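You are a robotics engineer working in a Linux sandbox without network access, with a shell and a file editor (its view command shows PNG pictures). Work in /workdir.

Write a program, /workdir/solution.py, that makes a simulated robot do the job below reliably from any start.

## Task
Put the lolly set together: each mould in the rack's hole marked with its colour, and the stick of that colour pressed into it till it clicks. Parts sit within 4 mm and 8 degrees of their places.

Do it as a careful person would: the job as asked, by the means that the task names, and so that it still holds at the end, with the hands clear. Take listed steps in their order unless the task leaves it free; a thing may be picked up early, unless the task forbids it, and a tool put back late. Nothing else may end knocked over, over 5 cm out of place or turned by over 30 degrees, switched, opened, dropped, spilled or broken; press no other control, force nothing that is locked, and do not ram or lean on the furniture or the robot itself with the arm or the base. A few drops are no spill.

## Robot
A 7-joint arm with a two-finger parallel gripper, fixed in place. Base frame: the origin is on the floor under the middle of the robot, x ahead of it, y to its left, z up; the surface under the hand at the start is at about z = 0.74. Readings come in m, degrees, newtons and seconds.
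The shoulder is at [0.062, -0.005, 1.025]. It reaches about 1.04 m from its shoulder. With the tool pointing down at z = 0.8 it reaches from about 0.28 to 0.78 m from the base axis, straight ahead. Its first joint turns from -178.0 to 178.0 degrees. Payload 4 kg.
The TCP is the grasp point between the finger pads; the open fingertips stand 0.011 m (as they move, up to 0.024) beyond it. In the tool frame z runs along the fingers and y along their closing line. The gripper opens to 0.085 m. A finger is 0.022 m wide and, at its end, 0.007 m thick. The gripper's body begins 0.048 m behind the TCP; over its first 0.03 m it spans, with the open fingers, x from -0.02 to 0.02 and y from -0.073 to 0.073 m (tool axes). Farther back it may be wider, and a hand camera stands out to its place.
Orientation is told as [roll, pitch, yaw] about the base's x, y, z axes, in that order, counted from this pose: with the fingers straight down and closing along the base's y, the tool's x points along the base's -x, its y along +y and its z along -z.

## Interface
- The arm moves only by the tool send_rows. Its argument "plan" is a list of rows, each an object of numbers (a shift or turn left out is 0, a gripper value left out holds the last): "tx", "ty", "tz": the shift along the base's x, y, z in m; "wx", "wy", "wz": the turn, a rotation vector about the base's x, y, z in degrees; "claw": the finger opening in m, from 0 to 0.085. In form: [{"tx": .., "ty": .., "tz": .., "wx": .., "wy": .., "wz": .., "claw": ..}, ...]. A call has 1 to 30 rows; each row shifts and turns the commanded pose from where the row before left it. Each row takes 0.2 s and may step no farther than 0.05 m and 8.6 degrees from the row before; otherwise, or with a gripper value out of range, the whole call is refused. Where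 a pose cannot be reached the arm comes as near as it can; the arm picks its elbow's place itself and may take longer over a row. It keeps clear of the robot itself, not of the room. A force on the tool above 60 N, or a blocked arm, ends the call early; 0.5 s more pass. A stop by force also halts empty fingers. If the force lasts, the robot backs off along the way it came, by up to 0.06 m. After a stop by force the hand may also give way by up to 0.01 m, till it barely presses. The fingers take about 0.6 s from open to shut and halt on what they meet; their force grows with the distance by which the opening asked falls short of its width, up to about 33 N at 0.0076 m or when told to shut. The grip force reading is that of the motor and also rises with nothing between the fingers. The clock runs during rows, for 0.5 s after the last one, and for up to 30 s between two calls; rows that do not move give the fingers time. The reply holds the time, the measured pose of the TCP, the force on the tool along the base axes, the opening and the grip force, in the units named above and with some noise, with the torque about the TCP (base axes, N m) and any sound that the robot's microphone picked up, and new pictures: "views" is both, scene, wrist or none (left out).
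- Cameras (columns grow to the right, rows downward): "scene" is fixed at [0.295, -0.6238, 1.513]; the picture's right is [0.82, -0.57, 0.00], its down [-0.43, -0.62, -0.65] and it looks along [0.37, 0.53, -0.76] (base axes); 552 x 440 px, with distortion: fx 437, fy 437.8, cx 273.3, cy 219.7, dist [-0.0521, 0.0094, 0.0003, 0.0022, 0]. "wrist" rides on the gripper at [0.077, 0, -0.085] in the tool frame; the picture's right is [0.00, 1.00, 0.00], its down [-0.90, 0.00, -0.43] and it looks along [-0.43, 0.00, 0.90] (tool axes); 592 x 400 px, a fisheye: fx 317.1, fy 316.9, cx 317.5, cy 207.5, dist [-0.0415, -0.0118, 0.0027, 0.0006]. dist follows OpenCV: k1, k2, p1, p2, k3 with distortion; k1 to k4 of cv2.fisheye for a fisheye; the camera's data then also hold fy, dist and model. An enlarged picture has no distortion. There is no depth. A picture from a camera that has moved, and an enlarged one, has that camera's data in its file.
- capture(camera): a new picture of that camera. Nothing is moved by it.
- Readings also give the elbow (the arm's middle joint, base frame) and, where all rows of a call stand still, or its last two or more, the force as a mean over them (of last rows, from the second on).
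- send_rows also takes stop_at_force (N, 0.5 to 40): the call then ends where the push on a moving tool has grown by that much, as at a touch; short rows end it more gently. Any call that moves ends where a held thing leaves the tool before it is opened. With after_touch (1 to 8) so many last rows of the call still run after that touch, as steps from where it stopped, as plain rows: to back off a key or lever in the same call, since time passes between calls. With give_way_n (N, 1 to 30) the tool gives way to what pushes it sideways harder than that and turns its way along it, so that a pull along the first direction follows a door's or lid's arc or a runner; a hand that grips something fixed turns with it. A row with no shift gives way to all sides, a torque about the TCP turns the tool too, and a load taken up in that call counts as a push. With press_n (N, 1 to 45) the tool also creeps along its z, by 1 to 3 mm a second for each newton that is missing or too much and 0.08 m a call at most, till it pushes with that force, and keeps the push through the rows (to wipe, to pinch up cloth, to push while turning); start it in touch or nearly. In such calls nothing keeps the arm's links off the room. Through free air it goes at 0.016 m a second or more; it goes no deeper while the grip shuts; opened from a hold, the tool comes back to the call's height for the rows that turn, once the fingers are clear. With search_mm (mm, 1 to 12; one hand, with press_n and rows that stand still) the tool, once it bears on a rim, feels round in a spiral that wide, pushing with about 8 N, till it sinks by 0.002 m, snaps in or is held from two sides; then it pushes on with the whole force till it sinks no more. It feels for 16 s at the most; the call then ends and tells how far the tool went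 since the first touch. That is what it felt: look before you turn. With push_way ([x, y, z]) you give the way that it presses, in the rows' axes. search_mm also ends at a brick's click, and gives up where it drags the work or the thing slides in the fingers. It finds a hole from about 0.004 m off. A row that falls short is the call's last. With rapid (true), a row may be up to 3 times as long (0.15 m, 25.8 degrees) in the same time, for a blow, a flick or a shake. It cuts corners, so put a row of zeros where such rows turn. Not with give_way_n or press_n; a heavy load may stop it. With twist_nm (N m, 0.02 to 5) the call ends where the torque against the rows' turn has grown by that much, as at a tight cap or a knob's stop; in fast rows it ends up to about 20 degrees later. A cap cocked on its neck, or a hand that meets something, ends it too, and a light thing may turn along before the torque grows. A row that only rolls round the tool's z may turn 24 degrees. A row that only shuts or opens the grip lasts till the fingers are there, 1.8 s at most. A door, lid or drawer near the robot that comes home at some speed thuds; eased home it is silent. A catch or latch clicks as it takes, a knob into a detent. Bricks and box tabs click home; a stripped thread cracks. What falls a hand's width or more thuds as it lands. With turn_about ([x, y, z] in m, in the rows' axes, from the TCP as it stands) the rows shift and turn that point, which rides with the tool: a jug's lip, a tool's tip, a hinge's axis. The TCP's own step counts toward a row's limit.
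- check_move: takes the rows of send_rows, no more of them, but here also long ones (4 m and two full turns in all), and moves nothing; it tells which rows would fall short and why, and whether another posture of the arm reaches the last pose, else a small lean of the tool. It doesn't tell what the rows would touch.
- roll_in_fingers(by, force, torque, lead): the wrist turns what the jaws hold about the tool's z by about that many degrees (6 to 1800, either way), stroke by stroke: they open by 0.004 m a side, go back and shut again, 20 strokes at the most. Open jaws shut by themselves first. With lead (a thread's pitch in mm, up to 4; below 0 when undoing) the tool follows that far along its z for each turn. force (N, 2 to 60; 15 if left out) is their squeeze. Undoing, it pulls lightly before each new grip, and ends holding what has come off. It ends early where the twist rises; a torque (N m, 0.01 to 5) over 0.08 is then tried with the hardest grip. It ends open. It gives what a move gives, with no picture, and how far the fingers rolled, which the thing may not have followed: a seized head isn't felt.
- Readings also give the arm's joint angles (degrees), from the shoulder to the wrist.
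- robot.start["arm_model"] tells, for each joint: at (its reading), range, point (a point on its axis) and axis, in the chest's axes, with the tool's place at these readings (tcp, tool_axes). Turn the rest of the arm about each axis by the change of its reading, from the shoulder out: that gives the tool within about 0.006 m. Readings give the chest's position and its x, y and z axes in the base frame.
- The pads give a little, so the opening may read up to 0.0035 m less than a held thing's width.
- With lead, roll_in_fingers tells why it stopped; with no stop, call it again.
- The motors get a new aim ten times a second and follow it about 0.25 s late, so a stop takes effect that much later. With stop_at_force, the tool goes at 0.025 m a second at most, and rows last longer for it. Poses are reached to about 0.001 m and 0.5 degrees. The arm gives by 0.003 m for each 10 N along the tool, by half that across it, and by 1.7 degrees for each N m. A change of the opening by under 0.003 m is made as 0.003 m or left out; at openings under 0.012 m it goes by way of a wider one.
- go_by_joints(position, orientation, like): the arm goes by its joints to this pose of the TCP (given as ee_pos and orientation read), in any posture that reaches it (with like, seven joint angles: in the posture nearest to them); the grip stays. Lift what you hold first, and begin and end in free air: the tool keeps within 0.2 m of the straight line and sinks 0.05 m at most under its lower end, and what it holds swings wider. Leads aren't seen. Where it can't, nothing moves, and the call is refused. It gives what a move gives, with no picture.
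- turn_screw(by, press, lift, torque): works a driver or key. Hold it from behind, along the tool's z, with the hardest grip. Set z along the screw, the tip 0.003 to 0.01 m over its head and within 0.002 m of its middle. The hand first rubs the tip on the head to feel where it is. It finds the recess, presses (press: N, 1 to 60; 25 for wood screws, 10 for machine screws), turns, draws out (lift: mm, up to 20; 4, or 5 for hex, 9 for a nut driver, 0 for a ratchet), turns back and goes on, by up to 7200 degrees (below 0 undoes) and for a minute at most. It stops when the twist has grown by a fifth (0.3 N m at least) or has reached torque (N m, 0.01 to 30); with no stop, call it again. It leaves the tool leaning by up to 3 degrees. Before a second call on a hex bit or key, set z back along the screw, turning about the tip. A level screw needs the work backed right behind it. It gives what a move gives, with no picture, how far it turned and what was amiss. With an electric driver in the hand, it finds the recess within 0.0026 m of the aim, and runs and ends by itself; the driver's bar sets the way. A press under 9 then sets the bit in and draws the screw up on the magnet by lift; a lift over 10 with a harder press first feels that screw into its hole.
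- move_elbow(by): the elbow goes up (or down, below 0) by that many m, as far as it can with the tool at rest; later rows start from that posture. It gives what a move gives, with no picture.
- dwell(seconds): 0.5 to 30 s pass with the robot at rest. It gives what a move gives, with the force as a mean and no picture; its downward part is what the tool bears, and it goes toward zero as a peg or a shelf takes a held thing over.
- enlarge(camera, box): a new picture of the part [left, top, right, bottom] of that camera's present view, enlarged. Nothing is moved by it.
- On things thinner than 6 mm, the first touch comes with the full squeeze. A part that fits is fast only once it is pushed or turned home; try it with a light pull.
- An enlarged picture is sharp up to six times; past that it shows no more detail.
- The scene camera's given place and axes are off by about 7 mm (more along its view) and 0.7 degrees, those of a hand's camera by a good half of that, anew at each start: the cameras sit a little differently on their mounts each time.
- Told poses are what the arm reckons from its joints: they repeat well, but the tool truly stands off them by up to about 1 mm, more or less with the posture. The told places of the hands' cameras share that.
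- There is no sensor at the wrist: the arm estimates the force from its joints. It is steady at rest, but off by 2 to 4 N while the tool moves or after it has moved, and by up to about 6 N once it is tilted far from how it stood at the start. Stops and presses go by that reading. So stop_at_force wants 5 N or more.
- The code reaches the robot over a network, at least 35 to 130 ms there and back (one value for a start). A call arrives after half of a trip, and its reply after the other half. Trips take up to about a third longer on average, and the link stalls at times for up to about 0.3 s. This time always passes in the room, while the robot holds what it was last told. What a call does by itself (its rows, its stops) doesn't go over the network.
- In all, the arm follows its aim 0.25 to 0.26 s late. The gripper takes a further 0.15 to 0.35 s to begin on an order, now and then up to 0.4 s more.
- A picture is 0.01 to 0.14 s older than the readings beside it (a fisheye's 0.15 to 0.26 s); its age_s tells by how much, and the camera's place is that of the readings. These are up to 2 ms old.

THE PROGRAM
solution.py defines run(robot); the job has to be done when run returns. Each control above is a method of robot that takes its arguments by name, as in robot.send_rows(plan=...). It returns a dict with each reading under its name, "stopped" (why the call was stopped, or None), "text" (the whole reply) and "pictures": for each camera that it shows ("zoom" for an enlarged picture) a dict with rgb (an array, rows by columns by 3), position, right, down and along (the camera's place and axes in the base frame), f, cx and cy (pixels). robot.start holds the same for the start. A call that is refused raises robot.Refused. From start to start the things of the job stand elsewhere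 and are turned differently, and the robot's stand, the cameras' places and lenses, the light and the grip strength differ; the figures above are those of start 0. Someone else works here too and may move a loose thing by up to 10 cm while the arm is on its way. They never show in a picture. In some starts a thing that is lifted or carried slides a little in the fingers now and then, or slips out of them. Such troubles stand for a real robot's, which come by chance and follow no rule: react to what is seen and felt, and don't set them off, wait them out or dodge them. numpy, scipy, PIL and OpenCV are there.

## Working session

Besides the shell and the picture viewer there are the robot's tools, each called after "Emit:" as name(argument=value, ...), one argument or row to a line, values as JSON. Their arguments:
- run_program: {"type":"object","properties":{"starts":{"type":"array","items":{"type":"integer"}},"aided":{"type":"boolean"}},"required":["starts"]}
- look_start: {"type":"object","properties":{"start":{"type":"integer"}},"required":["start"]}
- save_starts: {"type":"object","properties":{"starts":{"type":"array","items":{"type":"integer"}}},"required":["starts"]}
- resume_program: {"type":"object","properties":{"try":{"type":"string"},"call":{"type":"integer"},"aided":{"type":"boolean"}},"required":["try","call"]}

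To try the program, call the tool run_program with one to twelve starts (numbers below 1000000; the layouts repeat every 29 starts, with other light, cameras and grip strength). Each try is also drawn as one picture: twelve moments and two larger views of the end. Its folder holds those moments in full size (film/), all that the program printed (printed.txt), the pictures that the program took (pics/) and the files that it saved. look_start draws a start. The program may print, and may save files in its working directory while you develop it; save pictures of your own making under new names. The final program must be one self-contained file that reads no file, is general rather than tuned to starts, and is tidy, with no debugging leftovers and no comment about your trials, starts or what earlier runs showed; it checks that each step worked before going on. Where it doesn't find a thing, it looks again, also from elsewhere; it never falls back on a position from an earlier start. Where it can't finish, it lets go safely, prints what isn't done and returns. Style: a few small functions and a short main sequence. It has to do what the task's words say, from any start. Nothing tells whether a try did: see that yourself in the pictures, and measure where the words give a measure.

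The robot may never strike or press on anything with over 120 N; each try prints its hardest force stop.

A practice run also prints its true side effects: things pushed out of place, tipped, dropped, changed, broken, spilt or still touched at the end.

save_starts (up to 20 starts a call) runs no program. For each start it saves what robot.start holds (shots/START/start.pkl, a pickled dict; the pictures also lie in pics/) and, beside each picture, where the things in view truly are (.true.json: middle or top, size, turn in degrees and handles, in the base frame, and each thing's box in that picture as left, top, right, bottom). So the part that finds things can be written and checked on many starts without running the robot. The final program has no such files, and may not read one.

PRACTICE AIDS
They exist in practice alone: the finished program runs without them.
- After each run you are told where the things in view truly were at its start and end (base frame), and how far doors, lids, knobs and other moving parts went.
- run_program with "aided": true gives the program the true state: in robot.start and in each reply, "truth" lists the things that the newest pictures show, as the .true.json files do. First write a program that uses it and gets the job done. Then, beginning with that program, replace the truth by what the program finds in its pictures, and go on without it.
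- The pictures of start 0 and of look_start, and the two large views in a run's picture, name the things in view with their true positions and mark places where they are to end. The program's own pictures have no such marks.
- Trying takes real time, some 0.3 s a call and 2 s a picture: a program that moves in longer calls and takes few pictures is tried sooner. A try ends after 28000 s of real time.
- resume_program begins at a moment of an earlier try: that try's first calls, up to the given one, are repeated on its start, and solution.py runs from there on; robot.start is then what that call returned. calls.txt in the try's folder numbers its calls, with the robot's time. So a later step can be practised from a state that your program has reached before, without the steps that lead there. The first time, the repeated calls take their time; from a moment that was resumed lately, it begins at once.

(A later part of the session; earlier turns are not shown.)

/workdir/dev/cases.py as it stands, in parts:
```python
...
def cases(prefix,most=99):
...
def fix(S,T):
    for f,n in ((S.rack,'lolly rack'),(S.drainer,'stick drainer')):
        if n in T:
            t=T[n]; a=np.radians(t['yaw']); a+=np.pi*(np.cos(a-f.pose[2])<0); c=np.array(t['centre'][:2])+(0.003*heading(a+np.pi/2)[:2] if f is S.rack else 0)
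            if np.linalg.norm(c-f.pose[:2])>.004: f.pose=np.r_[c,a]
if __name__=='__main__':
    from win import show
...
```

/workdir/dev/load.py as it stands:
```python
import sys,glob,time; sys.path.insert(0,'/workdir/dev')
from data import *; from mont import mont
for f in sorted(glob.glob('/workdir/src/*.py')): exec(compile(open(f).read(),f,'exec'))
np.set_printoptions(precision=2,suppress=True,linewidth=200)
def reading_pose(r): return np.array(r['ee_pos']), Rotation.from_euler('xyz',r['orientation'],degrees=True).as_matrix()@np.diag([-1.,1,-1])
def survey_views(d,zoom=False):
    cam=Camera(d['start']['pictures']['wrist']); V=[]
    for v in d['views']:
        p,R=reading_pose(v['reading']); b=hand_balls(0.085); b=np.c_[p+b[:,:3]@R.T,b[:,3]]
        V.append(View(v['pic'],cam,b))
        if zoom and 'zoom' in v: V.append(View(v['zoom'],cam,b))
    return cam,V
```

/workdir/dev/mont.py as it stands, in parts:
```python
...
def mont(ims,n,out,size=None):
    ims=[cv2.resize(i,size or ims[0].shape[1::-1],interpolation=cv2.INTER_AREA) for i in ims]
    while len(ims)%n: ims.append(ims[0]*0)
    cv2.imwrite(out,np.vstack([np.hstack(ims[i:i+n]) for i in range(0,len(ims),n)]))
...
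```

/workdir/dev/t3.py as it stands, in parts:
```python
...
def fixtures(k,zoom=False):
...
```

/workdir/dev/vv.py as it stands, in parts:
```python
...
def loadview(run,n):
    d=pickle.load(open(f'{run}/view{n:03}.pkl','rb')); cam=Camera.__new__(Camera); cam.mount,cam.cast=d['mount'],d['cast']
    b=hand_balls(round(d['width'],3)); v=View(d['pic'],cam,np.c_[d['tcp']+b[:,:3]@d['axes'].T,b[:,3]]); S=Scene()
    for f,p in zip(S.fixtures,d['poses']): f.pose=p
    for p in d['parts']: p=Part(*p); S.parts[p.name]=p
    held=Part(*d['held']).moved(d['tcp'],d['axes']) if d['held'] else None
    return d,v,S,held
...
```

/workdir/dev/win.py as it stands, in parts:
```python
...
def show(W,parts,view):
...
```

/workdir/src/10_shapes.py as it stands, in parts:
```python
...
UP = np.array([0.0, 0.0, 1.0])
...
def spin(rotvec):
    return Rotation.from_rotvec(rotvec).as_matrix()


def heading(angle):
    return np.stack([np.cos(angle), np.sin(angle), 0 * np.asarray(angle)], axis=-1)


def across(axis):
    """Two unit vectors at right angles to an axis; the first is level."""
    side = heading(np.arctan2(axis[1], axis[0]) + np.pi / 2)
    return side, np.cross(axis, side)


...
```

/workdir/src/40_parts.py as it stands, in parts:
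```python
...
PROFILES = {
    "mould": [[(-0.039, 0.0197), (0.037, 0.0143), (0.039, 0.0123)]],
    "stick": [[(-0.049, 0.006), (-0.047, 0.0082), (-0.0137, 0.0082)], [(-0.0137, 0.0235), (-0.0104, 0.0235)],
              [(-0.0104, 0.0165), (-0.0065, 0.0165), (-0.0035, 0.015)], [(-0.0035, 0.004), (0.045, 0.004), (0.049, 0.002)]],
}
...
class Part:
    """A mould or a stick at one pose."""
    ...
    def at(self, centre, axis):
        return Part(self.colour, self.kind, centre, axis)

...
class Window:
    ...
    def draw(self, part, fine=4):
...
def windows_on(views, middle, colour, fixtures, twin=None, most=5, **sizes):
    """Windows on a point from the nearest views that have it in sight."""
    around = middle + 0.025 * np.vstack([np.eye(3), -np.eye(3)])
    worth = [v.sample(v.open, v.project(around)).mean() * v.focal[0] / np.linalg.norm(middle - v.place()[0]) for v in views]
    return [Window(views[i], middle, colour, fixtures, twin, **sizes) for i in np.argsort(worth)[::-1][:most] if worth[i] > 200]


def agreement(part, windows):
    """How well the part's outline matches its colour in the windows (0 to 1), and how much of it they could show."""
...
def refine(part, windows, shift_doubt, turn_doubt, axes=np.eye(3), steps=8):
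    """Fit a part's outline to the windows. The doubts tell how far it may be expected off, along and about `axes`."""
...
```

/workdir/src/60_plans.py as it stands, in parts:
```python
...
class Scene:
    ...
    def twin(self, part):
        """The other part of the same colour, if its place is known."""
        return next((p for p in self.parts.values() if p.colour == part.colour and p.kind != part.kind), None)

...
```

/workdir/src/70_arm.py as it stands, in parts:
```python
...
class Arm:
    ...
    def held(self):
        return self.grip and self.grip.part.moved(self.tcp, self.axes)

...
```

```bash
cd /workdir && cat > dev/t9.py <<'EOF'
"""in-hand fits vs truth"""
from cases import *
def rings(self,count=32):
    g=getattr(self,'grow',0)
    circle = heading(np.arange(count) * 2 * np.pi / count)[:, :2] @ np.array(across(self.axis))
    return [np.vstack([self.centre + (s+g*np.sign(s-np.mean([q[0] for q in piece]))*(abs(s)>.03)) * self.axis + (r+g) * circle for s, r in piece]) for piece in PROFILES[self.kind]]
Part.rings=rings
def refine2(part, windows, shift_doubt, turn_doubt, axes=np.eye(3), steps=8, wt=1, gd=1.0):
    basis = np.zeros((6, 6))
    basis[:3, :3], basis[3:, 3:5] = 0.001 * np.eye(3), 0.025 * np.column_stack(across(part.axis))
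    prior = np.vstack([axes.T @ basis[:3] / np.c_[shift_doubt], axes.T @ basis[3:] / np.radians(np.c_[turn_doubt]), np.eye(6)[5]*.3/gd])
    def posed(x):
        p=part.at(part.centre + basis[:3] @ x, spin(basis[3:] @ x) @ part.axis); p.grow=x[5]*.0003; return p
    def misses(x, blur):
        trial = posed(x)
        images = [wt*w.sharpness * cv2.GaussianBlur(w.weight * (w.draw(trial) - w.seen), (0, 0), blur)[::2, ::2] for w in windows]
        return np.concatenate([image.ravel() for image in images] + [prior @ x])
    x = np.zeros(6)
    for blur in np.linspace(3, 1.3, steps):
        miss = misses(x, blur)
        slopes = np.column_stack([(misses(x + 0.3 * blur * e, blur) - misses(x - 0.3 * blur * e, blur)) / (0.6 * blur) for e in np.eye(6)])
        x -= np.clip(np.linalg.solve(slopes.T @ slopes + 0.02 * np.eye(6), slopes.T @ miss), -2 * blur, 2 * blur)
    return posed(x)
def one(c):
    k,run,n,name,t,T=c; d,v,S,held=loadview(run,n); fix(S,T); tc=np.array(t['centre']); R=d['axes']
    W=windows_on([v],held.centre,held.colour,S.fixtures[:2],S.twin(held))
    if not W: return None
    tl=lambda a:np.degrees(np.arccos(np.clip(-a[2],-1,1)))
    e=lambda q:f"{((q.centre-tc)@R*1e3).round(0)+0}{tl(q.axis)-t['tilt']:3.0f} m{agreement(q,W)[0]:.2f}"
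    a=held.axis@R
    out=f"{run[-3:]} {n:2} {name[:3]}{name.split()[1][0]} b{np.degrees(np.arctan2(a[0],a[2])):4.0f} nom {e(held)}"
    q=refine(held,W,[.005,.0007,.005],[2,12,2],R); out+=" old "+e(q)
    q=refine2(held,W,[.005,.0007,.005],[2,12,2],R); out+=" grow "+e(q)+f" g{q.grow*1e3:.1f}"
    q=refine2(held,W,[.003,.0007,.003],[2,4,2],R,wt=.5); out+=" tight "+e(q)
    return out
if __name__=='__main__':
    from multiprocessing import Pool
    C=[c for c in cases('014',70) if c[0]=='i']; print(len(C))
    for l in Pool(2).imap(one,C):
        if l: print(l.replace('.]',']').replace('. ',' '))
EOF
OMP_NUM_THREADS=1 timeout 550 python3 dev/t9.py
```

```text
42
116 10 pinm b  -0 nom [1 0 0]  0 m0.95 old [ 3 -1 -4]  4 m0.98 grow [ 2 -1 -2]  4 m0.98 g0.4 tight [ 1 -1  0]  1 m0.97
116 14 yelm b  12 nom [1 0 0]  0 m0.96 old [2 0 0]  2 m0.97 grow [2 0 0]  2 m0.97 g-0.0 tight [2 0 0]  1 m0.97
116 18 grem b -12 nom [1 0 1]  0 m0.93 old [ 3  0 -2]  3 m0.95 grow [2 0 0]  3 m0.96 g0.6 tight [1 0 1]  2 m0.95
116 22 purm b -12 nom [1 0 1] -1 m0.92 old [ 4  0 -3]  1 m0.95 grow [ 3  0 -1]  1 m0.95 g0.5 tight [1 0 0]  0 m0.94
116 26 oram b   0 nom [ 1 -1  0]  0 m0.97 old [ 2 -1 -1]  2 m0.98 grow [ 2 -1  0]  2 m0.98 g0.1 tight [ 1 -1  0]  1 m0.97
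116 30 purs b-115 nom [ 1  0 -1] -0 m0.90 old [0 0 1]  0 m0.95 grow [0 0 0] -0 m0.95 g-0.2 tight [ 0  0 -1] -0 m0.95
116 34 purs b -70 nom [-2 -1  0] -1 m0.93 old [-1 -1  2] -0 m0.98 grow [-1 -1  1] -1 m0.98 g-0.1 tight [-1 -1  1] -1 m0.97
116 38 pins b -78 nom [-1  0  0]  0 m0.95 old [-2  0  2] -2 m0.97 grow [-1  0  1] -1 m0.97 g-0.2 tight [-1  0  1] -1 m0.97
119 10 purm b   0 nom [-1  0 -1]  0 m0.90 old [ 2  1 -3]  2 m0.95 grow [ 1  1 -1]  2 m0.95 g0.4 tight [ 0  0 -1]  1 m0.95
119 14 yelm b -12 nom [-1  0  0]  0 m0.92 old [1 0 0]  2 m0.97 grow [0 0 1]  1 m0.97 g0.1 tight [0 0 1]  1 m0.96
119 18 pinm b   0 nom [2 0 0]  0 m0.95 old [ 3  0 -3]  2 m0.98 grow [ 2  0 -1]  2 m0.98 g0.5 tight [ 1  0 -1]  1 m0.97
119 22 oram b  12 nom [1 0 0]  0 m0.96 old [ 1  0 -1]  2 m0.97 grow [ 1  0 -1]  2 m0.97 g-0.0 tight [1 0 0]  1 m0.97
119 26 grem b   0 nom [2 0 0]  0 m0.94 old [ 5  0 -4]  3 m0.97 grow [ 3  0 -2]  3 m0.97 g0.5 tight [ 2  0 -1]  1 m0.97
119 30 pins b-115 nom [-1  0 -1]  0 m0.84 old [-2  1  2]  2 m0.90 grow [-2  1  2]  2 m0.90 g-0.1 tight [-1  0  0]  1 m0.89
119 34 pins b -70 nom [-1  0 -1] -1 m0.95 old [-1  0  1]  0 m0.96 grow [-1  0  0] -0 m0.96 g-0.1 tight [-1  0  0] -1 m0.96
119 38 yels b  78 nom [ 2 -1  1]  0 m0.62 old [-6  0  2]  2 m0.73 grow [-5  0 -2]  6 m0.74 g-1.0 tight [-2  0  0]  1 m0.72
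119 39 yels b  83 nom [-9  0  5]  5 m0.74 old [-1  0  4]  2 m0.89 grow [-1  0  4]  2 m0.90 g-0.2 tight [-4  0  6]  5 m0.86
119 43 yels b  78 nom [1 0 0] -1 m0.68 old [-5  0  0]  3 m0.73 grow [-4  0 -3]  5 m0.75 g-1.1 tight [-2  0 -1] -1 m0.75
119 44 yels b  81 nom [-9  0  5]  3 m0.75 old [-2  0  5]  1 m0.89 grow [-1  0  3]  1 m0.91 g-0.3 tight [-5  0  6]  4 m0.86
119 48 yels b  78 nom [1 0 0]  0 m0.66 old [-6  0  1]  4 m0.74 grow [-5  0 -3]  7 m0.75 g-0.9 tight [-2  0 -1]  1 m0.73
119 49 yels b  84 nom [-10   0   5]  5 m0.73 old [-2  0  4]  1 m0.90 grow [-2  0  3]  1 m0.90 g-0.2 tight [-5  0  6]  5 m0.85
119 53 yels b  78 nom [1 0 0]  0 m0.66 old [-7  0  3]  2 m0.74 grow [-5  0 -4]  7 m0.75 g-1.0 tight [-2  0 -1]  0 m0.74
119 65 yels b  82 nom [-8  0  3]  4 m0.74 old [-2  0  3]  2 m0.89 grow [-1  0  2]  2 m0.90 g-0.3 tight [-4  0  4]  5 m0.86
119 69 yels b  78 nom [1 0 0]  0 m0.68 old [-7  0  3]  4 m0.75 grow [-4  0 -2]  6 m0.77 g-1.0 tight [-2  0 -1]  1 m0.75
119 70 yels b  84 nom [-9  0  4]  6 m0.75 old [-2  0  4]  1 m0.89 grow [-2  0  3]  2 m0.90 g-0.3 tight [-5  0  6]  6 m0.86
122 10 grem b   0 nom [-2  0 -1]  0 m0.92 old [ 2  1 -3]  3 m0.96 grow [ 0  1 -1]  3 m0.96 g0.5 tight [-1  0  0]  1 m0.96
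122 14 pinm b  12 nom [ 0  0 -1]  0 m0.95 old [ 2  0 -4]  3 m0.98 grow [ 1  0 -2]  3 m0.98 g0.4 tight [ 0  0 -1]  1 m0.97
122 18 yelm b -12 nom [-1  0  0]  0 m0.95 old [ 0  0 -1]  2 m0.96 grow [-1  0 -1]  2 m0.96 g0.1 tight [-1  0  0]  1 m0.96
122 22 purm b  12 nom [-2  0  1] -3 m0.92 old [ 1  0 -3] -2 m0.98 grow [ 0  0 -1] -2 m0.98 g0.5 tight [-1  0  0] -3 m0.97
122 26 oram b  12 nom [-1 -1  2] -1 m0.91 old [ 1 -1 -2]  3 m0.97 grow [ 0 -1 -1]  3 m0.97 g0.3 tight [-1 -1  1]  1 m0.96
122 30 purs b -78 nom [-1  0 -1] -3 m0.93 old [0 0 1] -0 m0.96 grow [0 0 0] -0 m0.96 g-0.1 tight [0 0 0] -2 m0.95
122 35 gres b  78 nom [0 0 0] -1 m0.72 old [-5  0 -1]  4 m0.84 grow [-5  0 -3]  5 m0.86 g-0.6 tight [-3  0 -1] -0 m0.83
122 39 yels b -16 nom [-4 -5 -6] -8 m0.21 old [-3 -3  4] -5 m0.69 grow [-1 -3  2] -5 m0.70 g-1.0 tight [ 0 -5 -2] -7 m0.56
122 40 yels b-126 nom [-3 -2  5] -5 m0.70 old [-6  0  9] -4 m0.79 grow [-3  0  5] -4 m0.81 g-0.7 tight [-4 -1  5] -4 m0.76
122 44 yels b -78 nom [-4  0  3] -0 m0.95 old [-2  0  3] -4 m0.96 grow [-2  0  3] -4 m0.96 g-0.0 tight [-3  0  3] -1 m0.96
136 10 purm b -12 nom [ 1 -1  0] -1 m0.94 old [ 1 -1 -1]  1 m0.95 grow [ 1 -1  0]  1 m0.95 g0.2 tight [ 1 -1  0]  0 m0.95
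136 14 oram b   0 nom [-1  0  0]  0 m0.92 old [0 0 1]  4 m0.96 grow [0 0 1]  4 m0.96 g0.0 tight [0 0 1]  2 m0.96
136 18 yelm b  12 nom [ 0 -1  0]  0 m0.94 old [ 2 -1 -1]  4 m0.97 grow [ 2 -1  0]  4 m0.97 g0.2 tight [ 1 -1  0]  1 m0.97
136 22 pinm b  12 nom [1 0 0]  0 m0.96 old [ 3  0 -3]  3 m0.98 grow [ 2  0 -1]  4 m0.98 g0.4 tight [1 0 0]  1 m0.98
136 26 grem b -12 nom [1 0 0]  0 m0.95 old [ 3  0 -2]  1 m0.96 grow [ 2  0 -1]  2 m0.96 g0.2 tight [1 0 0]  1 m0.96
136 30 oras b  -0 nom [0 0 2] -2 m0.93 old [-1  1  5] -1 m0.93 grow [0 0 4] -1 m0.93 g-0.3 tight [0 0 3] -1 m0.93
136 34 gres b -78 nom [-3  0  0] -1 m0.91 old [-2  0  0] -1 m0.96 grow [-2  0  1] -1 m0.96 g0.1 tight [-2  0  0] -1 m0.95
```

```bash
cd /workdir && cat > dev/t10.py <<'EOF'
from t9 import *
from win import show
ims=[]
for arg in sys.argv[1:]:
    r,n=arg.split(':'); d,v,S,held=loadview(glob.glob(f'runs/{r}*')[0],int(n))
    W=windows_on([v],held.centre,held.colour,S.fixtures[:2],S.twin(held)); q=refine2(held,W,[.003,.0007,.003],[2,4,2],d['axes'],wt=.5)
    ims.append(show(W,[held,q],v))
mont(ims,len(ims),'dev/a.png')
EOF
python3 dev/t10.py 014_start119:38 014_start122:35 014_start122:39 014_start116:34
```

```text
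(no output)
```

View /workdir/dev/a.png

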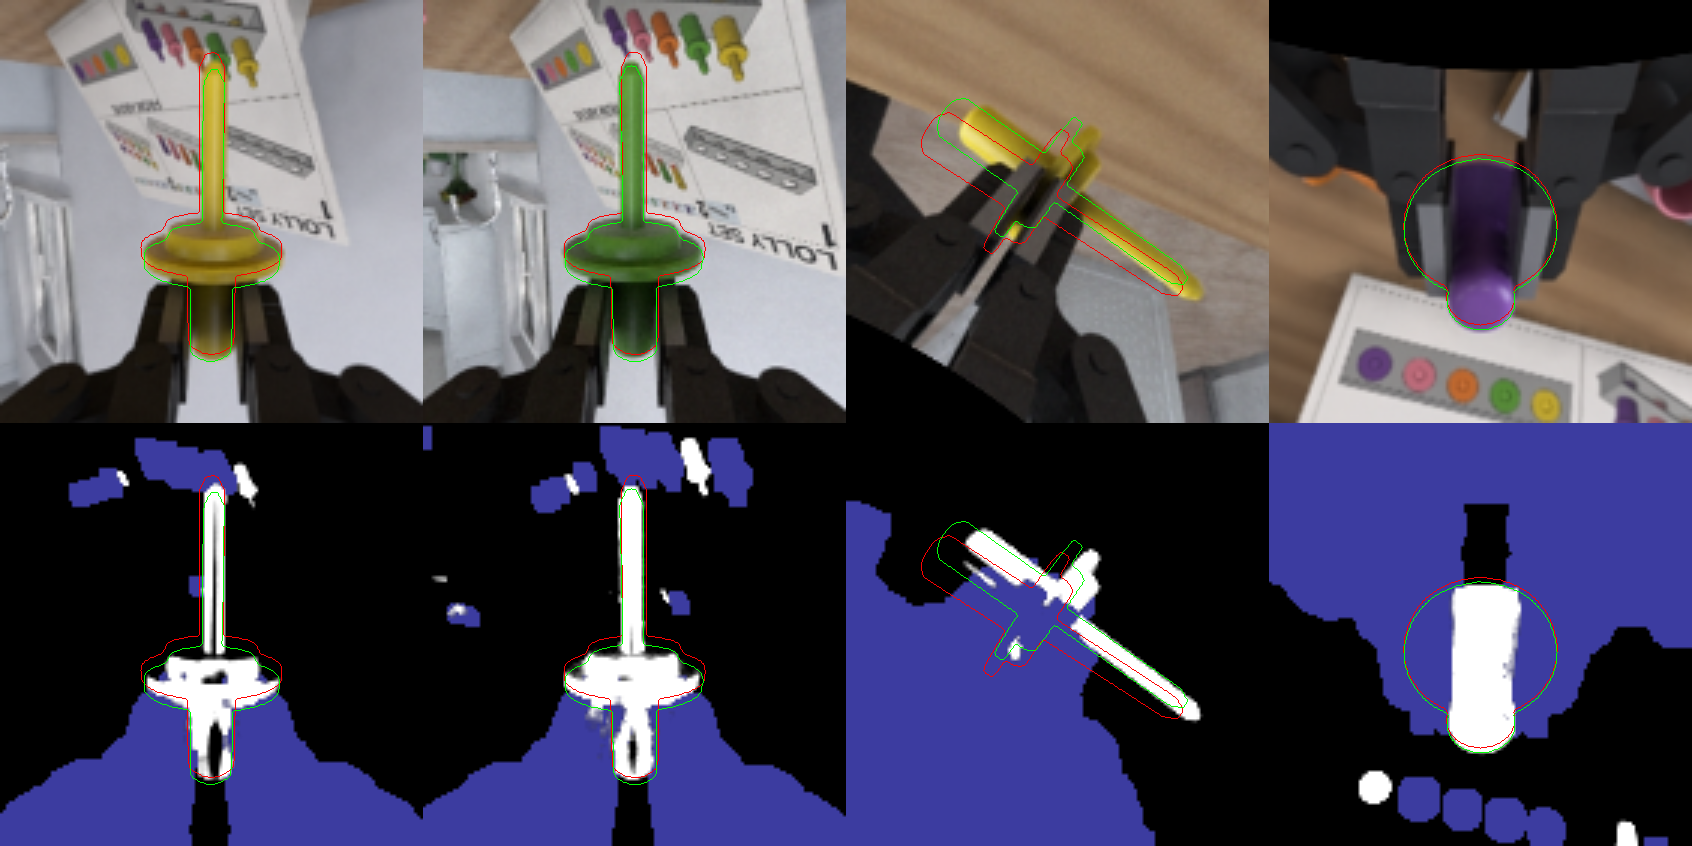

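```bash
cd /workdir && cat > dev/t11.py <<'EOF'
from vv import *
for run in sorted(glob.glob('runs/014*')):
    last=None
    for f in sorted(glob.glob(run+'/view*.pkl'))[:110]:
        d=pickle.load(open(f,'rb'))
        if not d['held']: last=None; continue
        T={t['name']:t for t in d['truth'] or []}; t=T.get(f"{d['held'][0]} lolly {d['held'][1]}")
        if not t: continue
        c=(np.array(t['centre'])-d['tcp'])@d['axes']*1e3; g=-UP@d['axes']
        if last is not None and d['held'][1]=='stick': print(run[-3:],f[-7:-4],d['held'][0],c.round(0),'d',(c-last).round(0),'grav',g.round(2),'ax',np.round(d['held'][3],2),'tilt',t['tilt'],'w',d['width'])
        last=c
EOF
python3 dev/t11.py | grep -v "^119" | head -40; grep -nE "^(TAKE|PUT|SETBACK|lowered|searched)" runs/014_start122/log.txt | cut -c1-160 | sed -n 16,40p
```

```text
116 039 pink [-34.   0.  28.] d [ 0.  0. -1.] grav [-0.41  0.    0.91] ax [-0.97 -0.    0.24] tilt 54 w 0.0156
116 040 pink [-35.   0.  29.] d [-0.  0.  1.] grav [-0.41  0.    0.91] ax [-0.97 -0.    0.24] tilt 54 w 0.0156
116 041 pink [-35.   0.  29.] d [-1.  0.  0.] grav [-0.41  0.    0.91] ax [-0.97 -0.    0.24] tilt 54 w 0.0156
116 042 pink [-35.   1.  29.] d [-0.  0. -1.] grav [-0.11 -0.    0.99] ax [-0.97 -0.    0.24] tilt 72 w 0.0156
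116 043 pink [-35.   0.  28.] d [ 0. -0. -0.] grav [-0.1  -0.    0.99] ax [-0.97 -0.    0.24] tilt 72 w 0.0156
116 044 pink [-35.   0.  29.] d [-0. -0.  0.] grav [-0.11  0.    0.99] ax [-0.97 -0.    0.24] tilt 72 w 0.0156
116 045 pink [-35.  -0.  29.] d [ 0. -0.  0.] grav [-0.63  0.    0.78] ax [-0.97 -0.    0.24] tilt 39 w 0.0156
116 046 pink [-35.  -0.  29.] d [ 1. -0. -0.] grav [-0.63  0.    0.78] ax [-0.97 -0.    0.24] tilt 39 w 0.0156
116 047 pink [-35.  -0.  28.] d [-1.  0. -0.] grav [-0.41  0.    0.91] ax [-0.97 -0.    0.24] tilt 54 w 0.0156
116 048 pink [-34.   0.  29.] d [1. 0. 0.] grav [-0.41  0.    0.91] ax [-0.97 -0.    0.24] tilt 54 w 0.0156
116 049 pink [-35.   0.  29.] d [-1. -0. -0.] grav [-0.4   0.    0.91] ax [-0.97 -0.    0.24] tilt 54 w 0.0156
116 050 pink [-35.   0.  29.] d [ 0.  0. -0.] grav [-0.11  0.    0.99] ax [-0.97 -0.    0.24] tilt 72 w 0.0156
116 051 pink [-35.  -0.  28.] d [-0. -0. -0.] grav [-0.1  -0.    0.99] ax [-0.97 -0.    0.24] tilt 72 w 0.0156
116 052 pink [-35.   0.  28.] d [-0.  1.  0.] grav [-0.11 -0.    0.99] ax [-0.97 -0.    0.24] tilt 72 w 0.0156
116 053 pink [-35.   0.  29.] d [ 0. -0.  1.] grav [-0.63 -0.    0.78] ax [-0.97 -0.    0.24] tilt 39 w 0.0156
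116 054 pink [-35.   0.  29.] d [ 0.  0. -0.] grav [-0.63 -0.    0.78] ax [-0.97 -0.    0.24] tilt 39 w 0.0156
116 055 pink [-35.   0.  28.] d [-0.  0. -1.] grav [-0.41 -0.    0.91] ax [-0.97 -0.    0.24] tilt 54 w 0.0156
116 056 pink [-35.  -0.  28.] d [ 0. -0.  0.] grav [-0.41  0.    0.91] ax [-0.97 -0.    0.24] tilt 54 w 0.0156
116 057 pink [-35.   1.  29.] d [-0.  1.  1.] grav [-0.41  0.    0.91] ax [-0.97 -0.    0.24] tilt 54 w 0.0156
116 058 pink [-35.  -0.  29.] d [ 0. -1.  0.] grav [-0.1  -0.    0.99] ax [-0.97 -0.    0.24] tilt 72 w 0.0156
116 059 pink [-35.  -0.  28.] d [-0.  0. -1.] grav [-0.1   0.    0.99] ax [-0.97 -0.    0.24] tilt 72 w 0.0156
116 060 pink [-35.   1.  28.] d [-0.  1.  0.] grav [-0.11 -0.    0.99] ax [-0.97 -0.    0.24] tilt 72 w 0.0156
116 061 pink [-35.   0.  29.] d [ 0. -0.  0.] grav [-0.63  0.    0.78] ax [-0.97 -0.    0.24] tilt 39 w 0.0156
116 062 pink [-34.   0.  29.] d [ 0. -0.  0.] grav [-0.63  0.    0.78] ax [-0.97 -0.    0.24] tilt 39 w 0.0156
116 063 pink [-35.   0.  28.] d [-1. -0. -1.] grav [-0.41 -0.    0.91] ax [-0.97 -0.    0.24] tilt 54 w 0.0156
116 064 pink [-36.   0.  28.] d [-0.  0. -0.] grav [-0.41  0.    0.91] ax [-0.97 -0.    0.24] tilt 54 w 0.0156
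116 065 pink [-36.   1.  29.] d [-0.  0.  0.] grav [-0.41  0.    0.91] ax [-0.97 -0.    0.24] tilt 54 w 0.0156
116 066 pink [-36.   0.  29.] d [-0. -0.  1.] grav [-0.1  -0.    0.99] ax [-0.97 -0.    0.24] tilt 72 w 0.0156
116 067 pink [-34.   0.  28.] d [ 1. -0. -1.] grav [-0.1   0.    0.99] ax [-0.97 -0.    0.24] tilt 72 w 0.0156
116 068 pink [-35.   1.  29.] d [-1.  1.  0.] grav [-0.11 -0.    0.99] ax [-0.97 -0.    0.24] tilt 72 w 0.0156
116 069 pink [-35.   0.  29.] d [ 0. -1.  0.] grav [-0.63  0.    0.78] ax [-0.97 -0.    0.24] tilt 39 w 0.0156
116 070 pink [-35.   0.  28.] d [ 0.  0. -1.] grav [-0.63  0.    0.78] ax [-0.97 -0.    0.24] tilt 39 w 0.0156
116 071 pink [-35.   0.  28.] d [0. 0. 0.] grav [-0.41  0.    0.91] ax [-0.97 -0.    0.24] tilt 54 w 0.0156
116 072 pink [-35.   1.  29.] d [-0.  0.  1.] grav [-0.41  0.    0.91] ax [-0.97 -0.    0.24] tilt 54 w 0.0156
116 073 pink [-35.  -0.  28.] d [-0. -1. -1.] grav [-0.4   0.    0.91] ax [-0.97 -0.    0.24] tilt 54 w 0.0156
116 074 pink [-35.   0.  29.] d [1. 0. 1.] grav [-0.1  -0.    0.99] ax [-0.97 -0.    0.24] tilt 72 w 0.0156
116 075 pink [-35.   0.  28.] d [-1.  0. -1.] grav [-0.1  -0.    0.99] ax [-0.97 -0.    0.24] tilt 72 w 0.0156
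116 076 pink [-35.   0.  28.] d [ 0. -0.  0.] grav [-0.11 -0.    0.99] ax [-0.97 -0.    0.24] tilt 72 w 0.0156
116 077 pink [-35.   0.  29.] d [-0. -0.  0.] grav [-0.63 -0.    0.78] ax [-0.97 -0.    0.24] tilt 39 w 0.0156
116 078 pink [-35.   0.  28.] d [-0.  0. -0.] grav [-0.63 -0.    0.78] ax [-0.97 -0.    0.24] tilt 39 w 0.0156
286:TAKE purple stick True 4.389443590959093 [-0.0289  0.      0.0266] [-0.9781  0.      0.2079] 0.016 0.04 [-0.1648  0.5786 -0.7988] 2
310:PUT purple stick True [0.6316 0.353  0.8136] [-0. -0. -1.] 2.1262052390892148 [ 0.8936 -0.3978 -0.2079]
330:lowered [0.5083 0.5372 1.3022]
339:TAKE green stick True 3.4203243965375805 [0.0242 0.     0.0374] [0.8192 0.     0.5736] 0.016 0.04 [ 0.7449  0.4415 -0.5002] 2
346:searched [0.264  0.5822 0.7673] [0.8916 0.1631 0.4224] [0.96 1.  ]
347:TAKE green stick True 4.835068409686198 [0.0289 0.     0.0266] [0.9781 0.     0.2079] 0.016 0.04 [ 0.5463  0.3067 -0.7794] 2
370:PUT green stick True [0.509  0.5085 0.8136] [-0. -0. -1.] 2.051814506361245 [ 0.9568 -0.2034 -0.2079]
389:lowered [0.8995 0.3838 8.0766]
398:TAKE yellow stick False 8.86077943817056 [-0.01    0.0086  0.035 ] [0. 1. 0.] 0.0102 0.0342 [ 0.2306  0.511  -0.8281] 3
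429:PUT yellow stick False [0.38   0.26   0.7673] [ 0.7342 -0.5316  0.4224] 0.5211228595818426 [ 0.2127 -0.4107 -0.8866]
441:PUT yellow stick False [0.38   0.26   0.7673] [ 0.7342 -0.5316  0.4224] 0.2107763295401729 [ 0.1838 -0.3896 -0.9025]
455:lowered [-1.0454  1.2696 -4.4699]
464:TAKE yellow stick True 3.435059313596062 [-0.0289  0.      0.0266] [-0.9781  0.      0.2079] 0.016 0.04 [ 0.4967 -0.3394 -0.7988] 2
488:PUT yellow stick False [0.4    0.24   0.7673] [ 0.6966 -0.58    0.4224] 0.6696307699883054 [ 0.4623 -0.385  -0.7988]
496:SETBACK the rack or the drainer is not where it was
535:SETBACK the arm stopped on its way: it found no way there; nothing moved
548:SETBACK the yellow stick slipped out of the fingers
569:SETBACK the arm stopped on its way: it found no way there; nothing moved
608:SETBACK the arm stopped on its way: it found no way there; nothing moved
647:SETBACK the arm stopped on its way: it found no way there; nothing moved
686:SETBACK the arm stopped on its way: it found no way there; nothing moved
725:SETBACK the arm stopped on its way: it found no way there; nothing moved
764:SETBACK the arm stopped on its way: it found no way there; nothing moved
803:SETBACK the arm stopped on its way: it found no way there; nothing moved
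842:SETBACK the arm stopped on its way: it found no way there; nothing moved
```

```bash
cd /workdir && python3 dev/t11.py | grep "^122"; sed -n 339,397p runs/014_start122/log.txt | cut -c1-250 | grep -v "^  rows 1 {'v"; sed -n 476,497p runs/014_start122/log.txt | cut -c1-200
```

```text
122 040 yellow [-6. 13. 41.] d [ 0. -1. -0.] grav [ 0.21 -0.38  0.9 ] ax [-0.05  1.   -0.04] tilt 120 w 0.0046
122 045 yellow [-26.  -1.  25.] d [-1. -0.  1.] grav [-0.41 -0.    0.91] ax [-0.96  0.    0.27] tilt 54 w 0.016
122 046 yellow [-26.  -1.  24.] d [ 0.  0. -0.] grav [-0.41 -0.    0.91] ax [-0.96  0.    0.27] tilt 54 w 0.016
122 047 yellow [-26.  -0.  24.] d [-0.  0. -0.] grav [-0.41 -0.    0.91] ax [-0.96  0.    0.27] tilt 54 w 0.016
122 048 yellow [-29.  -1.  23.] d [-3. -1. -2.] grav [-0.6  0.   0.8] ax [-0.96  0.    0.27] tilt 44 w 0.0156
122 049 yellow [-30.  -1.  23.] d [-1. -0. -0.] grav [-0.6  0.   0.8] ax [-0.96  0.    0.27] tilt 43 w 0.0156
122 050 yellow [-34.  -0.  24.] d [-5.  1.  1.] grav [-0.6  0.   0.8] ax [-0.96  0.    0.27] tilt 42 w 0.0156
122 051 yellow [-35.   0.  23.] d [-1.  0. -1.] grav [-0.6 -0.   0.8] ax [-0.96  0.    0.27] tilt 42 w 0.0156
122 052 yellow [-37.  -0.  25.] d [-2. -0.  2.] grav [-0.4   0.    0.91] ax [-0.96  0.    0.27] tilt 53 w 0.0156
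122 053 yellow [-38.  -0.  24.] d [-1. -0. -1.] grav [-0.41 -0.    0.91] ax [-0.96  0.    0.27] tilt 53 w 0.0156
TAKE green stick True 3.4203243965375805 [0.0242 0.     0.0374] [0.8192 0.     0.5736] 0.016 0.04 [ 0.7449  0.4415 -0.5002] 2
  go [112.  47.  -0. 112. -93. -59.  24.]
   > 286.6 [0.1354 0.5293 0.8618] [-0.4, 60.0, -149.8] F [-1.9, 1.3, -1.0] w 0.0395 0.1 [111.  47.  -1. 112. -93. -59.  24.] 
   > 287.5 [0.1356 0.5292 0.8614] [-0.3, 59.9, -149.7] F [-1.5, 1.2, -0.6] w 0.0395 0.1 [111.  47.  -1. 112. -93. -59.  24.] 
  view 32 cpu 69
sight green stick [ 3.8195 -7.2808 -0.    ] [0.2597 0.5927 0.7673] [0.7589 0.4957 0.4224] [0.53 1.  ]
searched [0.264  0.5822 0.7673] [0.8916 0.1631 0.4224] [0.96 1.  ]
TAKE green stick True 4.835068409686198 [0.0289 0.     0.0266] [0.9781 0.     0.2079] 0.016 0.04 [ 0.5463  0.3067 -0.7794] 2
  go [101.  44.  -4. 108. -97. -57.  32.]
   > 290.2 [0.1843 0.5361 0.869 ] [-2.5, 54.8, -157.5] F [-3.8, 2.2, -0.3] w 0.0395 0.1 [100.  44.  -5. 108. -96. -57.  32.] 
  go [ 99.  43.  -5. 108. -99. -55.  33.]
   > 291.1 [0.1893 0.5351 0.869 ] [-4.4, 52.2, -160.9] F [-3.6, 1.1, -0.2] w 0.0395 0.1 [ 98.  43.  -6. 107. -99. -55.  33.] 
  go [  90.   38.  -12.  105. -111.  -47.   39.]
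   > 292.4 [0.1661 0.5372 0.8686] [-13.6, 36.6, -172.6] F [-2.8, 1.6, 0.0] w 0.0395 0.0 [  89.   38.  -13.  105. -110.  -47.   39.] 
   > 293.2 [0.1664 0.537  0.8684] [-13.5, 36.6, -172.5] F [-2.7, 1.5, 0.0] w 0.0395 0.0 [  89.   38.  -13.  105. -110.  -47.   39.] 
  view 33 cpu 71
sight green stick [-0.3839  0.0856  0.    ] [0.2636 0.5823 0.7673] [0.8926 0.1576 0.4224] [0.96 1.  ]
  rows 4 {}
   > 294.9 [0.2045 0.559  0.8015] [-13.8, 36.9, -173.2] F [-2.3, 1.1, 1.3] w 0.0395 0.0 [  87.   47.   -9.  103. -100.  -42.   31.] 
   > 295.7 [0.2042 0.5596 0.8017] [-13.9, 36.9, -173.2] F [-2.3, 1.0, 0.2] w 0.0395 0.1 [  87.   47.   -9.  103. -100.  -42.   31.] 
  view 34 cpu 71
sight green stick [-0.1213 -0.3539 -0.    ] [0.2635 0.5819 0.7673] [0.8921 0.1602 0.4224] [0.95 1.  ]
  rows 7 {'stop_at_force': 10}
   > 298.0 [0.2263 0.5709 0.7714] [-13.3, 36.6, -172.9] F [-3.5, 2.0, 2.0] w 0.0395 0.0 [ 85.  52.  -8. 100. -98. -39.  30.] 
  rows 1 {}
   > 299.4 [0.2262 0.571  0.7716] [-13.3, 36.6, -172.9] F [-3.5, 2.1, 1.7] w 0.016 28.1 [ 85.  52.  -8. 100. -98. -39.  30.] 
  rows 20 {'stop_at_force': 15}
   > 304.0 [0.226  0.5708 0.8711] [-14.0, 36.5, -173.3] F [-1.7, 2.4, -2.1] w 0.016 27.4 [  81.   41.  -14.   99. -109.  -45.   46.] 
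PUT green stick True [0.509  0.5085 0.8136] [-0. -0. -1.] 2.051814506361245 [ 0.9568 -0.2034 -0.2079]
  go [  80.   49.   -9.   85. -106.  -58.  -10.]
   > 307.7 [0.34   0.596  0.8883] [-48.7, 16.9, 117.1] F [-3.0, 0.9, -0.6] w 0.016 26.8 [  80.   50.   -9.   84. -106.  -58.  -10.] 
  go [  79.   58.   -5.   70. -103.  -70.  -66.]
   > 311.3 [0.436  0.5936 0.9193] [-60.4, -28.7, 74.2] F [-3.2, 1.6, -1.1] w 0.016 28.0 [  78.   58.   -5.   70. -103.  -70.  -66.] 
  go [  77.   67.   -0.   56. -100.  -83. -122.]
   > 314.9 [0.5019 0.5715 0.9571] [-1.0, -77.9, -11.2] F [-3.4, 1.1, -1.8] w 0.016 27.7 [  77.   67.    0.   56. -100.  -83. -122.] 
   > 315.7 [0.5023 0.5716 0.9577] [-0.9, -77.8, -11.2] F [-3.5, 0.9, -1.8] w 0.016 27.9 [  77.   67.    0.   56. -100.  -82. -122.] 
  view 35 cpu 71
inhand [28.8554  0.     26.6334] [21.39   -0.6778 28.3903] [0.9781 0.     0.2079] [ 0.9914 -0.0058  0.1307] [0.83 0.65] world [0.5249 0.566  0.9308] [-0.0818  0.0082 -0.9966]
fixture rack [0.32 0.32] [  6.7699 -12.2467   0.9682]
sight green mould [0. 0. 0.] [0.5067 0.507  0.7849] [-0.0003 -0.0005 -1.    ] [0. 0.]
  rows 3 {}
   > 317.3 [0.4815 0.5124 0.9586] [4.2, -82.6, -16.1] F [-1.9, 1.2, -2.3] w 0.016 27.6 [  79.   62.    2.   75.  -96.  -84. -136.] 
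  rows 23 {'stop_at_force': 8}
   > 322.4 [0.4828 0.5128 0.8478] [5.2, -82.7, -17.2] F [-2.7, 0.9, 4.4] w 0.0156 27.3 [  79.   74.    2.   70.  -96.  -83. -144.] 
  rows 9 {'stop_at_force': 7}
   > 324.3 [0.4829 0.5132 0.8466] [3.1, -82.9, -14.8] F [-3.1, 1.6, 2.0] w 0.0156 27.9 [  79.   74.    2.   70.  -95.  -83. -144.] heard: snap | stopped in row 6: the force on the tool changed by as much as was asked; the commanded pose now lies on t
lowered [0.8995 0.3838 8.0766]
  rows 1 {}
   > 325.5 [0.4819 0.5127 0.8464] [0.3, -82.2, -12.0] F [-0.7, 0.8, -1.3] w 0.0403 0.0 [  79.   74.    2.   71.  -96.  -83. -144.] 
  rows 9 {}
   > 327.9 [0.3769 0.5346 0.9268] [0.2, -82.1, -12.0] F [-2.0, 0.7, -2.7] w 0.0403 0.1 [  87.   66.   -2.   72. -101.  -92. -138.] 
   > 328.7 [0.377  0.5347 0.9264] [0.4, -82.3, -12.2] F [-1.9, 0.9, -2.8] w 0.0403 0.0 [  87.   66.   -2.   71. -101.  -92. -138.] 
  view 36 cpu 72
sight green stick [ 5.3353 -2.6415  0.1671] [0.512  0.5044 0.8138] [-0.0071 -0.0029 -1.    ] [0.42 0.03]
   > 396.4 [0.3304 0.2994 0.8031] [-0.4, -37.1, -33.7] F [-1.8, -0.2, 0.1] w 0.0399 0.1 [ 76.  43.   3. 112.  47.  49.  34.] 
  rows 1 {'views': 'wrist'}
   > 397.2 [0.3296 0.2995 0.8033] [-0.3, -37.1, -33.7] F [-1.2, -0.4, 0.1] w 0.0399 0.1 [ 76.  43.   3. 112.  47.  49.  34.] 
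  view 43 cpu 85
fixture rack [0.4  0.44] [67.5158  6.1392  4.3577]
sight yellow stick [ 0.8879 -0.0975 -0.    ] [0.3833 0.2637 0.7673] [ 0.7539 -0.5033  0.4224] [0.96 1.  ]
  rows 7 {'stop_at_force': 10}
   > 399.7 [0.3512 0.2851 0.7708] [-0.3, -37.1, -33.7] F [-1.1, 0.6, -0.7] w 0.0399 0.1 [ 75.  47.   6. 114.  50.  42.  32.] 
  rows 1 {}
   > 401.1 [0.3508 0.2854 0.7708] [-0.3, -37.1, -33.7] F [-0.9, 1.1, -0.8] w 0.016 27.5 [ 75.  47.   6. 114.  50.  42.  32.] 
  rows 21 {'stop_at_force': 15}
   > 405.9 [0.3514 0.2847 0.8722] [-0.3, -37.0, -33.7] F [-0.9, 0.4, -3.8] w 0.016 27.9 [ 72.  33.   2. 111.  44.  55.  44.] 
PUT yellow stick False [0.4    0.24   0.7673] [ 0.6966 -0.58    0.4224] 0.6696307699883054 [ 0.4623 -0.385  -0.7988]
  go [64. 36.  0. 97. 40. 64. 52.]
   > 409.0 [0.4086 0.3114 0.9058] [-0.2, -36.9, -39.4] F [0.1, -0.2, -2.4] w 0.016 27.6 [64. 36. -1. 97. 41. 65. 52.] 
  rows 1 {'views': 'wrist'}
   > 409.8 [0.4085 0.3114 0.9061] [-0.1, -36.9, -39.4] F [0.1, -0.4, -2.5] w 0.016 27.3 [64. 36. -1. 97. 41. 65. 52.] 
  view 44 cpu 87
inhand [-28.8554   0.      26.6334] [-27.6532  -0.1214  27.3267] [-0.9781  0.      0.2079] [-0.9625  0.0006  0.2714] [0.96 0.52] world [0.4382 0.2868 0.9009] [ 0.7208 -0.5919  0.3608]
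fixture rack [0.46 0.18] [-9.3666  0.7907  0.8482]
SETBACK the rack or the drainer is not where it was
  go [ 73.  -7.   0. 106.   0.  57.  -0.]
```

```bash
cd /workdir && for r in runs/014*; do echo $r; grep -B4 -A1 "press_n" $r/log.txt | grep -v "^  rows\|^--" | cut -c1-520 | sed 's/the force on the tool changed by as much as was asked.*/FORCE/' | grep -A2 -B1 "^lowered" | grep -v "^--"; done | head -40
```

```text
runs/014_start116
   > 317.3 [ 0.6109 -0.2596  0.8511] [-0.1, 69.4, -155.9] F [-1.2, -1.2, 6.0] w 0.0156 35.0 [-54.  58.  -1. 100.  87. -65. -24.] 
lowered [0.4996 0.0957 0.8622]
   > 319.7 [ 0.6117 -0.2605  0.8495] [-1.4, 71.0, -156.9] F [-1.2, 0.8, 1.9] w 0.0156 35.2 [-55.  59.  -2.  99.  87. -66. -24.] the tool went since the first touch: [0.0009, -0.001, -0.0016] | heard: snap | stopped in row 10: it sank and bears again, or is held from two sides; the commanded pose is now the measured one
runs/014_start119
runs/014_start122
runs/014_start136
   > 269.2 [ 0.6971 -0.1685  0.8688] [0.3, 1.4, -60.0] F [-1.8, -1.0, -0.5] w 0.0155 23.7 [-16.  58.  -1.  45.  -1.  78. 136.] stopped in row 8: FORCE
lowered [-0.4276  0.4197  1.6649]
   > 283.0 [ 0.6985 -0.1716  0.8635] [1.0, 0.5, -59.9] F [-0.5, -0.9, -0.3] w 0.0155 23.5 [-16.  58.  -2.  47.   0.  75. 135.] the tool went since the first touch: [0.0013, -0.0029, -0.005] | heard: snap | stopped in row 10: it sank and bears again, or is held from two sides; the commanded pose is now the measured one
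```

```bash
cd /workdir && for r in runs/014*; do echo $r; grep -B1 -A2 "^lowered" $r/log.txt | grep "snap" | cut -c1-260 | sed 's/the force on the tool changed by as much as was asked.*/FORCE/' ; done; python3 - <<'EOF'
import pickle,glob
for r in sorted(glob.glob('/workdir/runs/014*')):
    f=sorted(glob.glob(r+'/view*.pkl')); T={}
    for x in f[30:70]:
        for t in pickle.load(open(x,'rb'))['truth'] or []: T[t['name']]=t
    print(r[-3:],[(n.split()[0][:3]+n.split()[-1][0],t['centre'][2],t['tilt']) for n,t in T.items() if 'stick' in n and 'lolly' in n and t['centre'][2]>.79])
EOF
ls runs/014_start116 | head -20; tail -5 runs/014_start116/calls.txt | cut -c1-200; grep -c . runs/014_start116/calls.txt
```

```text
runs/014_start116
   > 319.7 [ 0.6117 -0.2605  0.8495] [-1.4, 71.0, -156.9] F [-1.2, 0.8, 1.9] w 0.0156 35.2 [-55.  59.  -2.  99.  87. -66. -24.] the tool went since the first touch: [0.0009, -0.001, -0.0016] | heard: snap | stopped in row 10: it sank and bears again, or is hel
runs/014_start119
   > 335.9 [ 0.6188 -0.2035  0.8508] [1.7, 68.8, -142.5] F [0.2, 2.1, 6.1] w 0.0156 30.5 [-50.  58.  -1.  96.  95. -68. -27.] heard: snap
runs/014_start122
   > 278.7 [0.6142 0.3611 0.8488] [-2.1, 75.4, 153.7] F [-1.8, -0.9, -0.6] w 0.0156 27.7 [ 59.  67.  -1.  80. -92. -75.  34.] heard: snap | stopped in row 9: FORCE
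   > 324.3 [0.4829 0.5132 0.8466] [3.1, -82.9, -14.8] F [-3.1, 1.6, 2.0] w 0.0156 27.9 [  79.   74.    2.   70.  -95.  -83. -144.] heard: snap | stopped in row 6: FORCE
runs/014_start136
   > 283.0 [ 0.6985 -0.1716  0.8635] [1.0, 0.5, -59.9] F [-0.5, -0.9, -0.3] w 0.0155 23.5 [-16.  58.  -2.  47.   0.  75. 135.] the tool went since the first touch: [0.0013, -0.0029, -0.005] | heard: snap | stopped in row 10: it sank and bears again, or is held
   > 327.2 [ 0.6611 -0.0886  0.8459] [-0.7, 78.5, 119.0] F [2.9, -2.3, -0.4] w 0.0158 23.5 [ 22.  65.   2.  96. -87. -75.  19.] heard: snap | stopped in row 9: FORCE
116 [('pins', 0.941, 39), ('purs', 0.815, 0)]
119 [('yels', 0.9, 109), ('pins', 0.815, 0)]
122 [('gres', 0.815, 0), ('purs', 0.815, 0)]
136 [('gres', 0.815, 0), ('oras', 0.815, 0)]
calls.txt
film
film.png
log.txt
pics
printed.txt
solution.py
view001.pkl
view002.pkl
view003.pkl
view004.pkl
view005.pkl
view006.pkl
view007.pkl
view008.pkl
view009.pkl
view010.pkl
view011.pkl
view012.pkl
view013.pkl
1956 4295.0 s go_by_joints
1957 4295.8 s send_rows
1958 4303.7 s go_by_joints
1959 4306.4 s go_by_joints
1960 4307.2 s send_rows
1960
```

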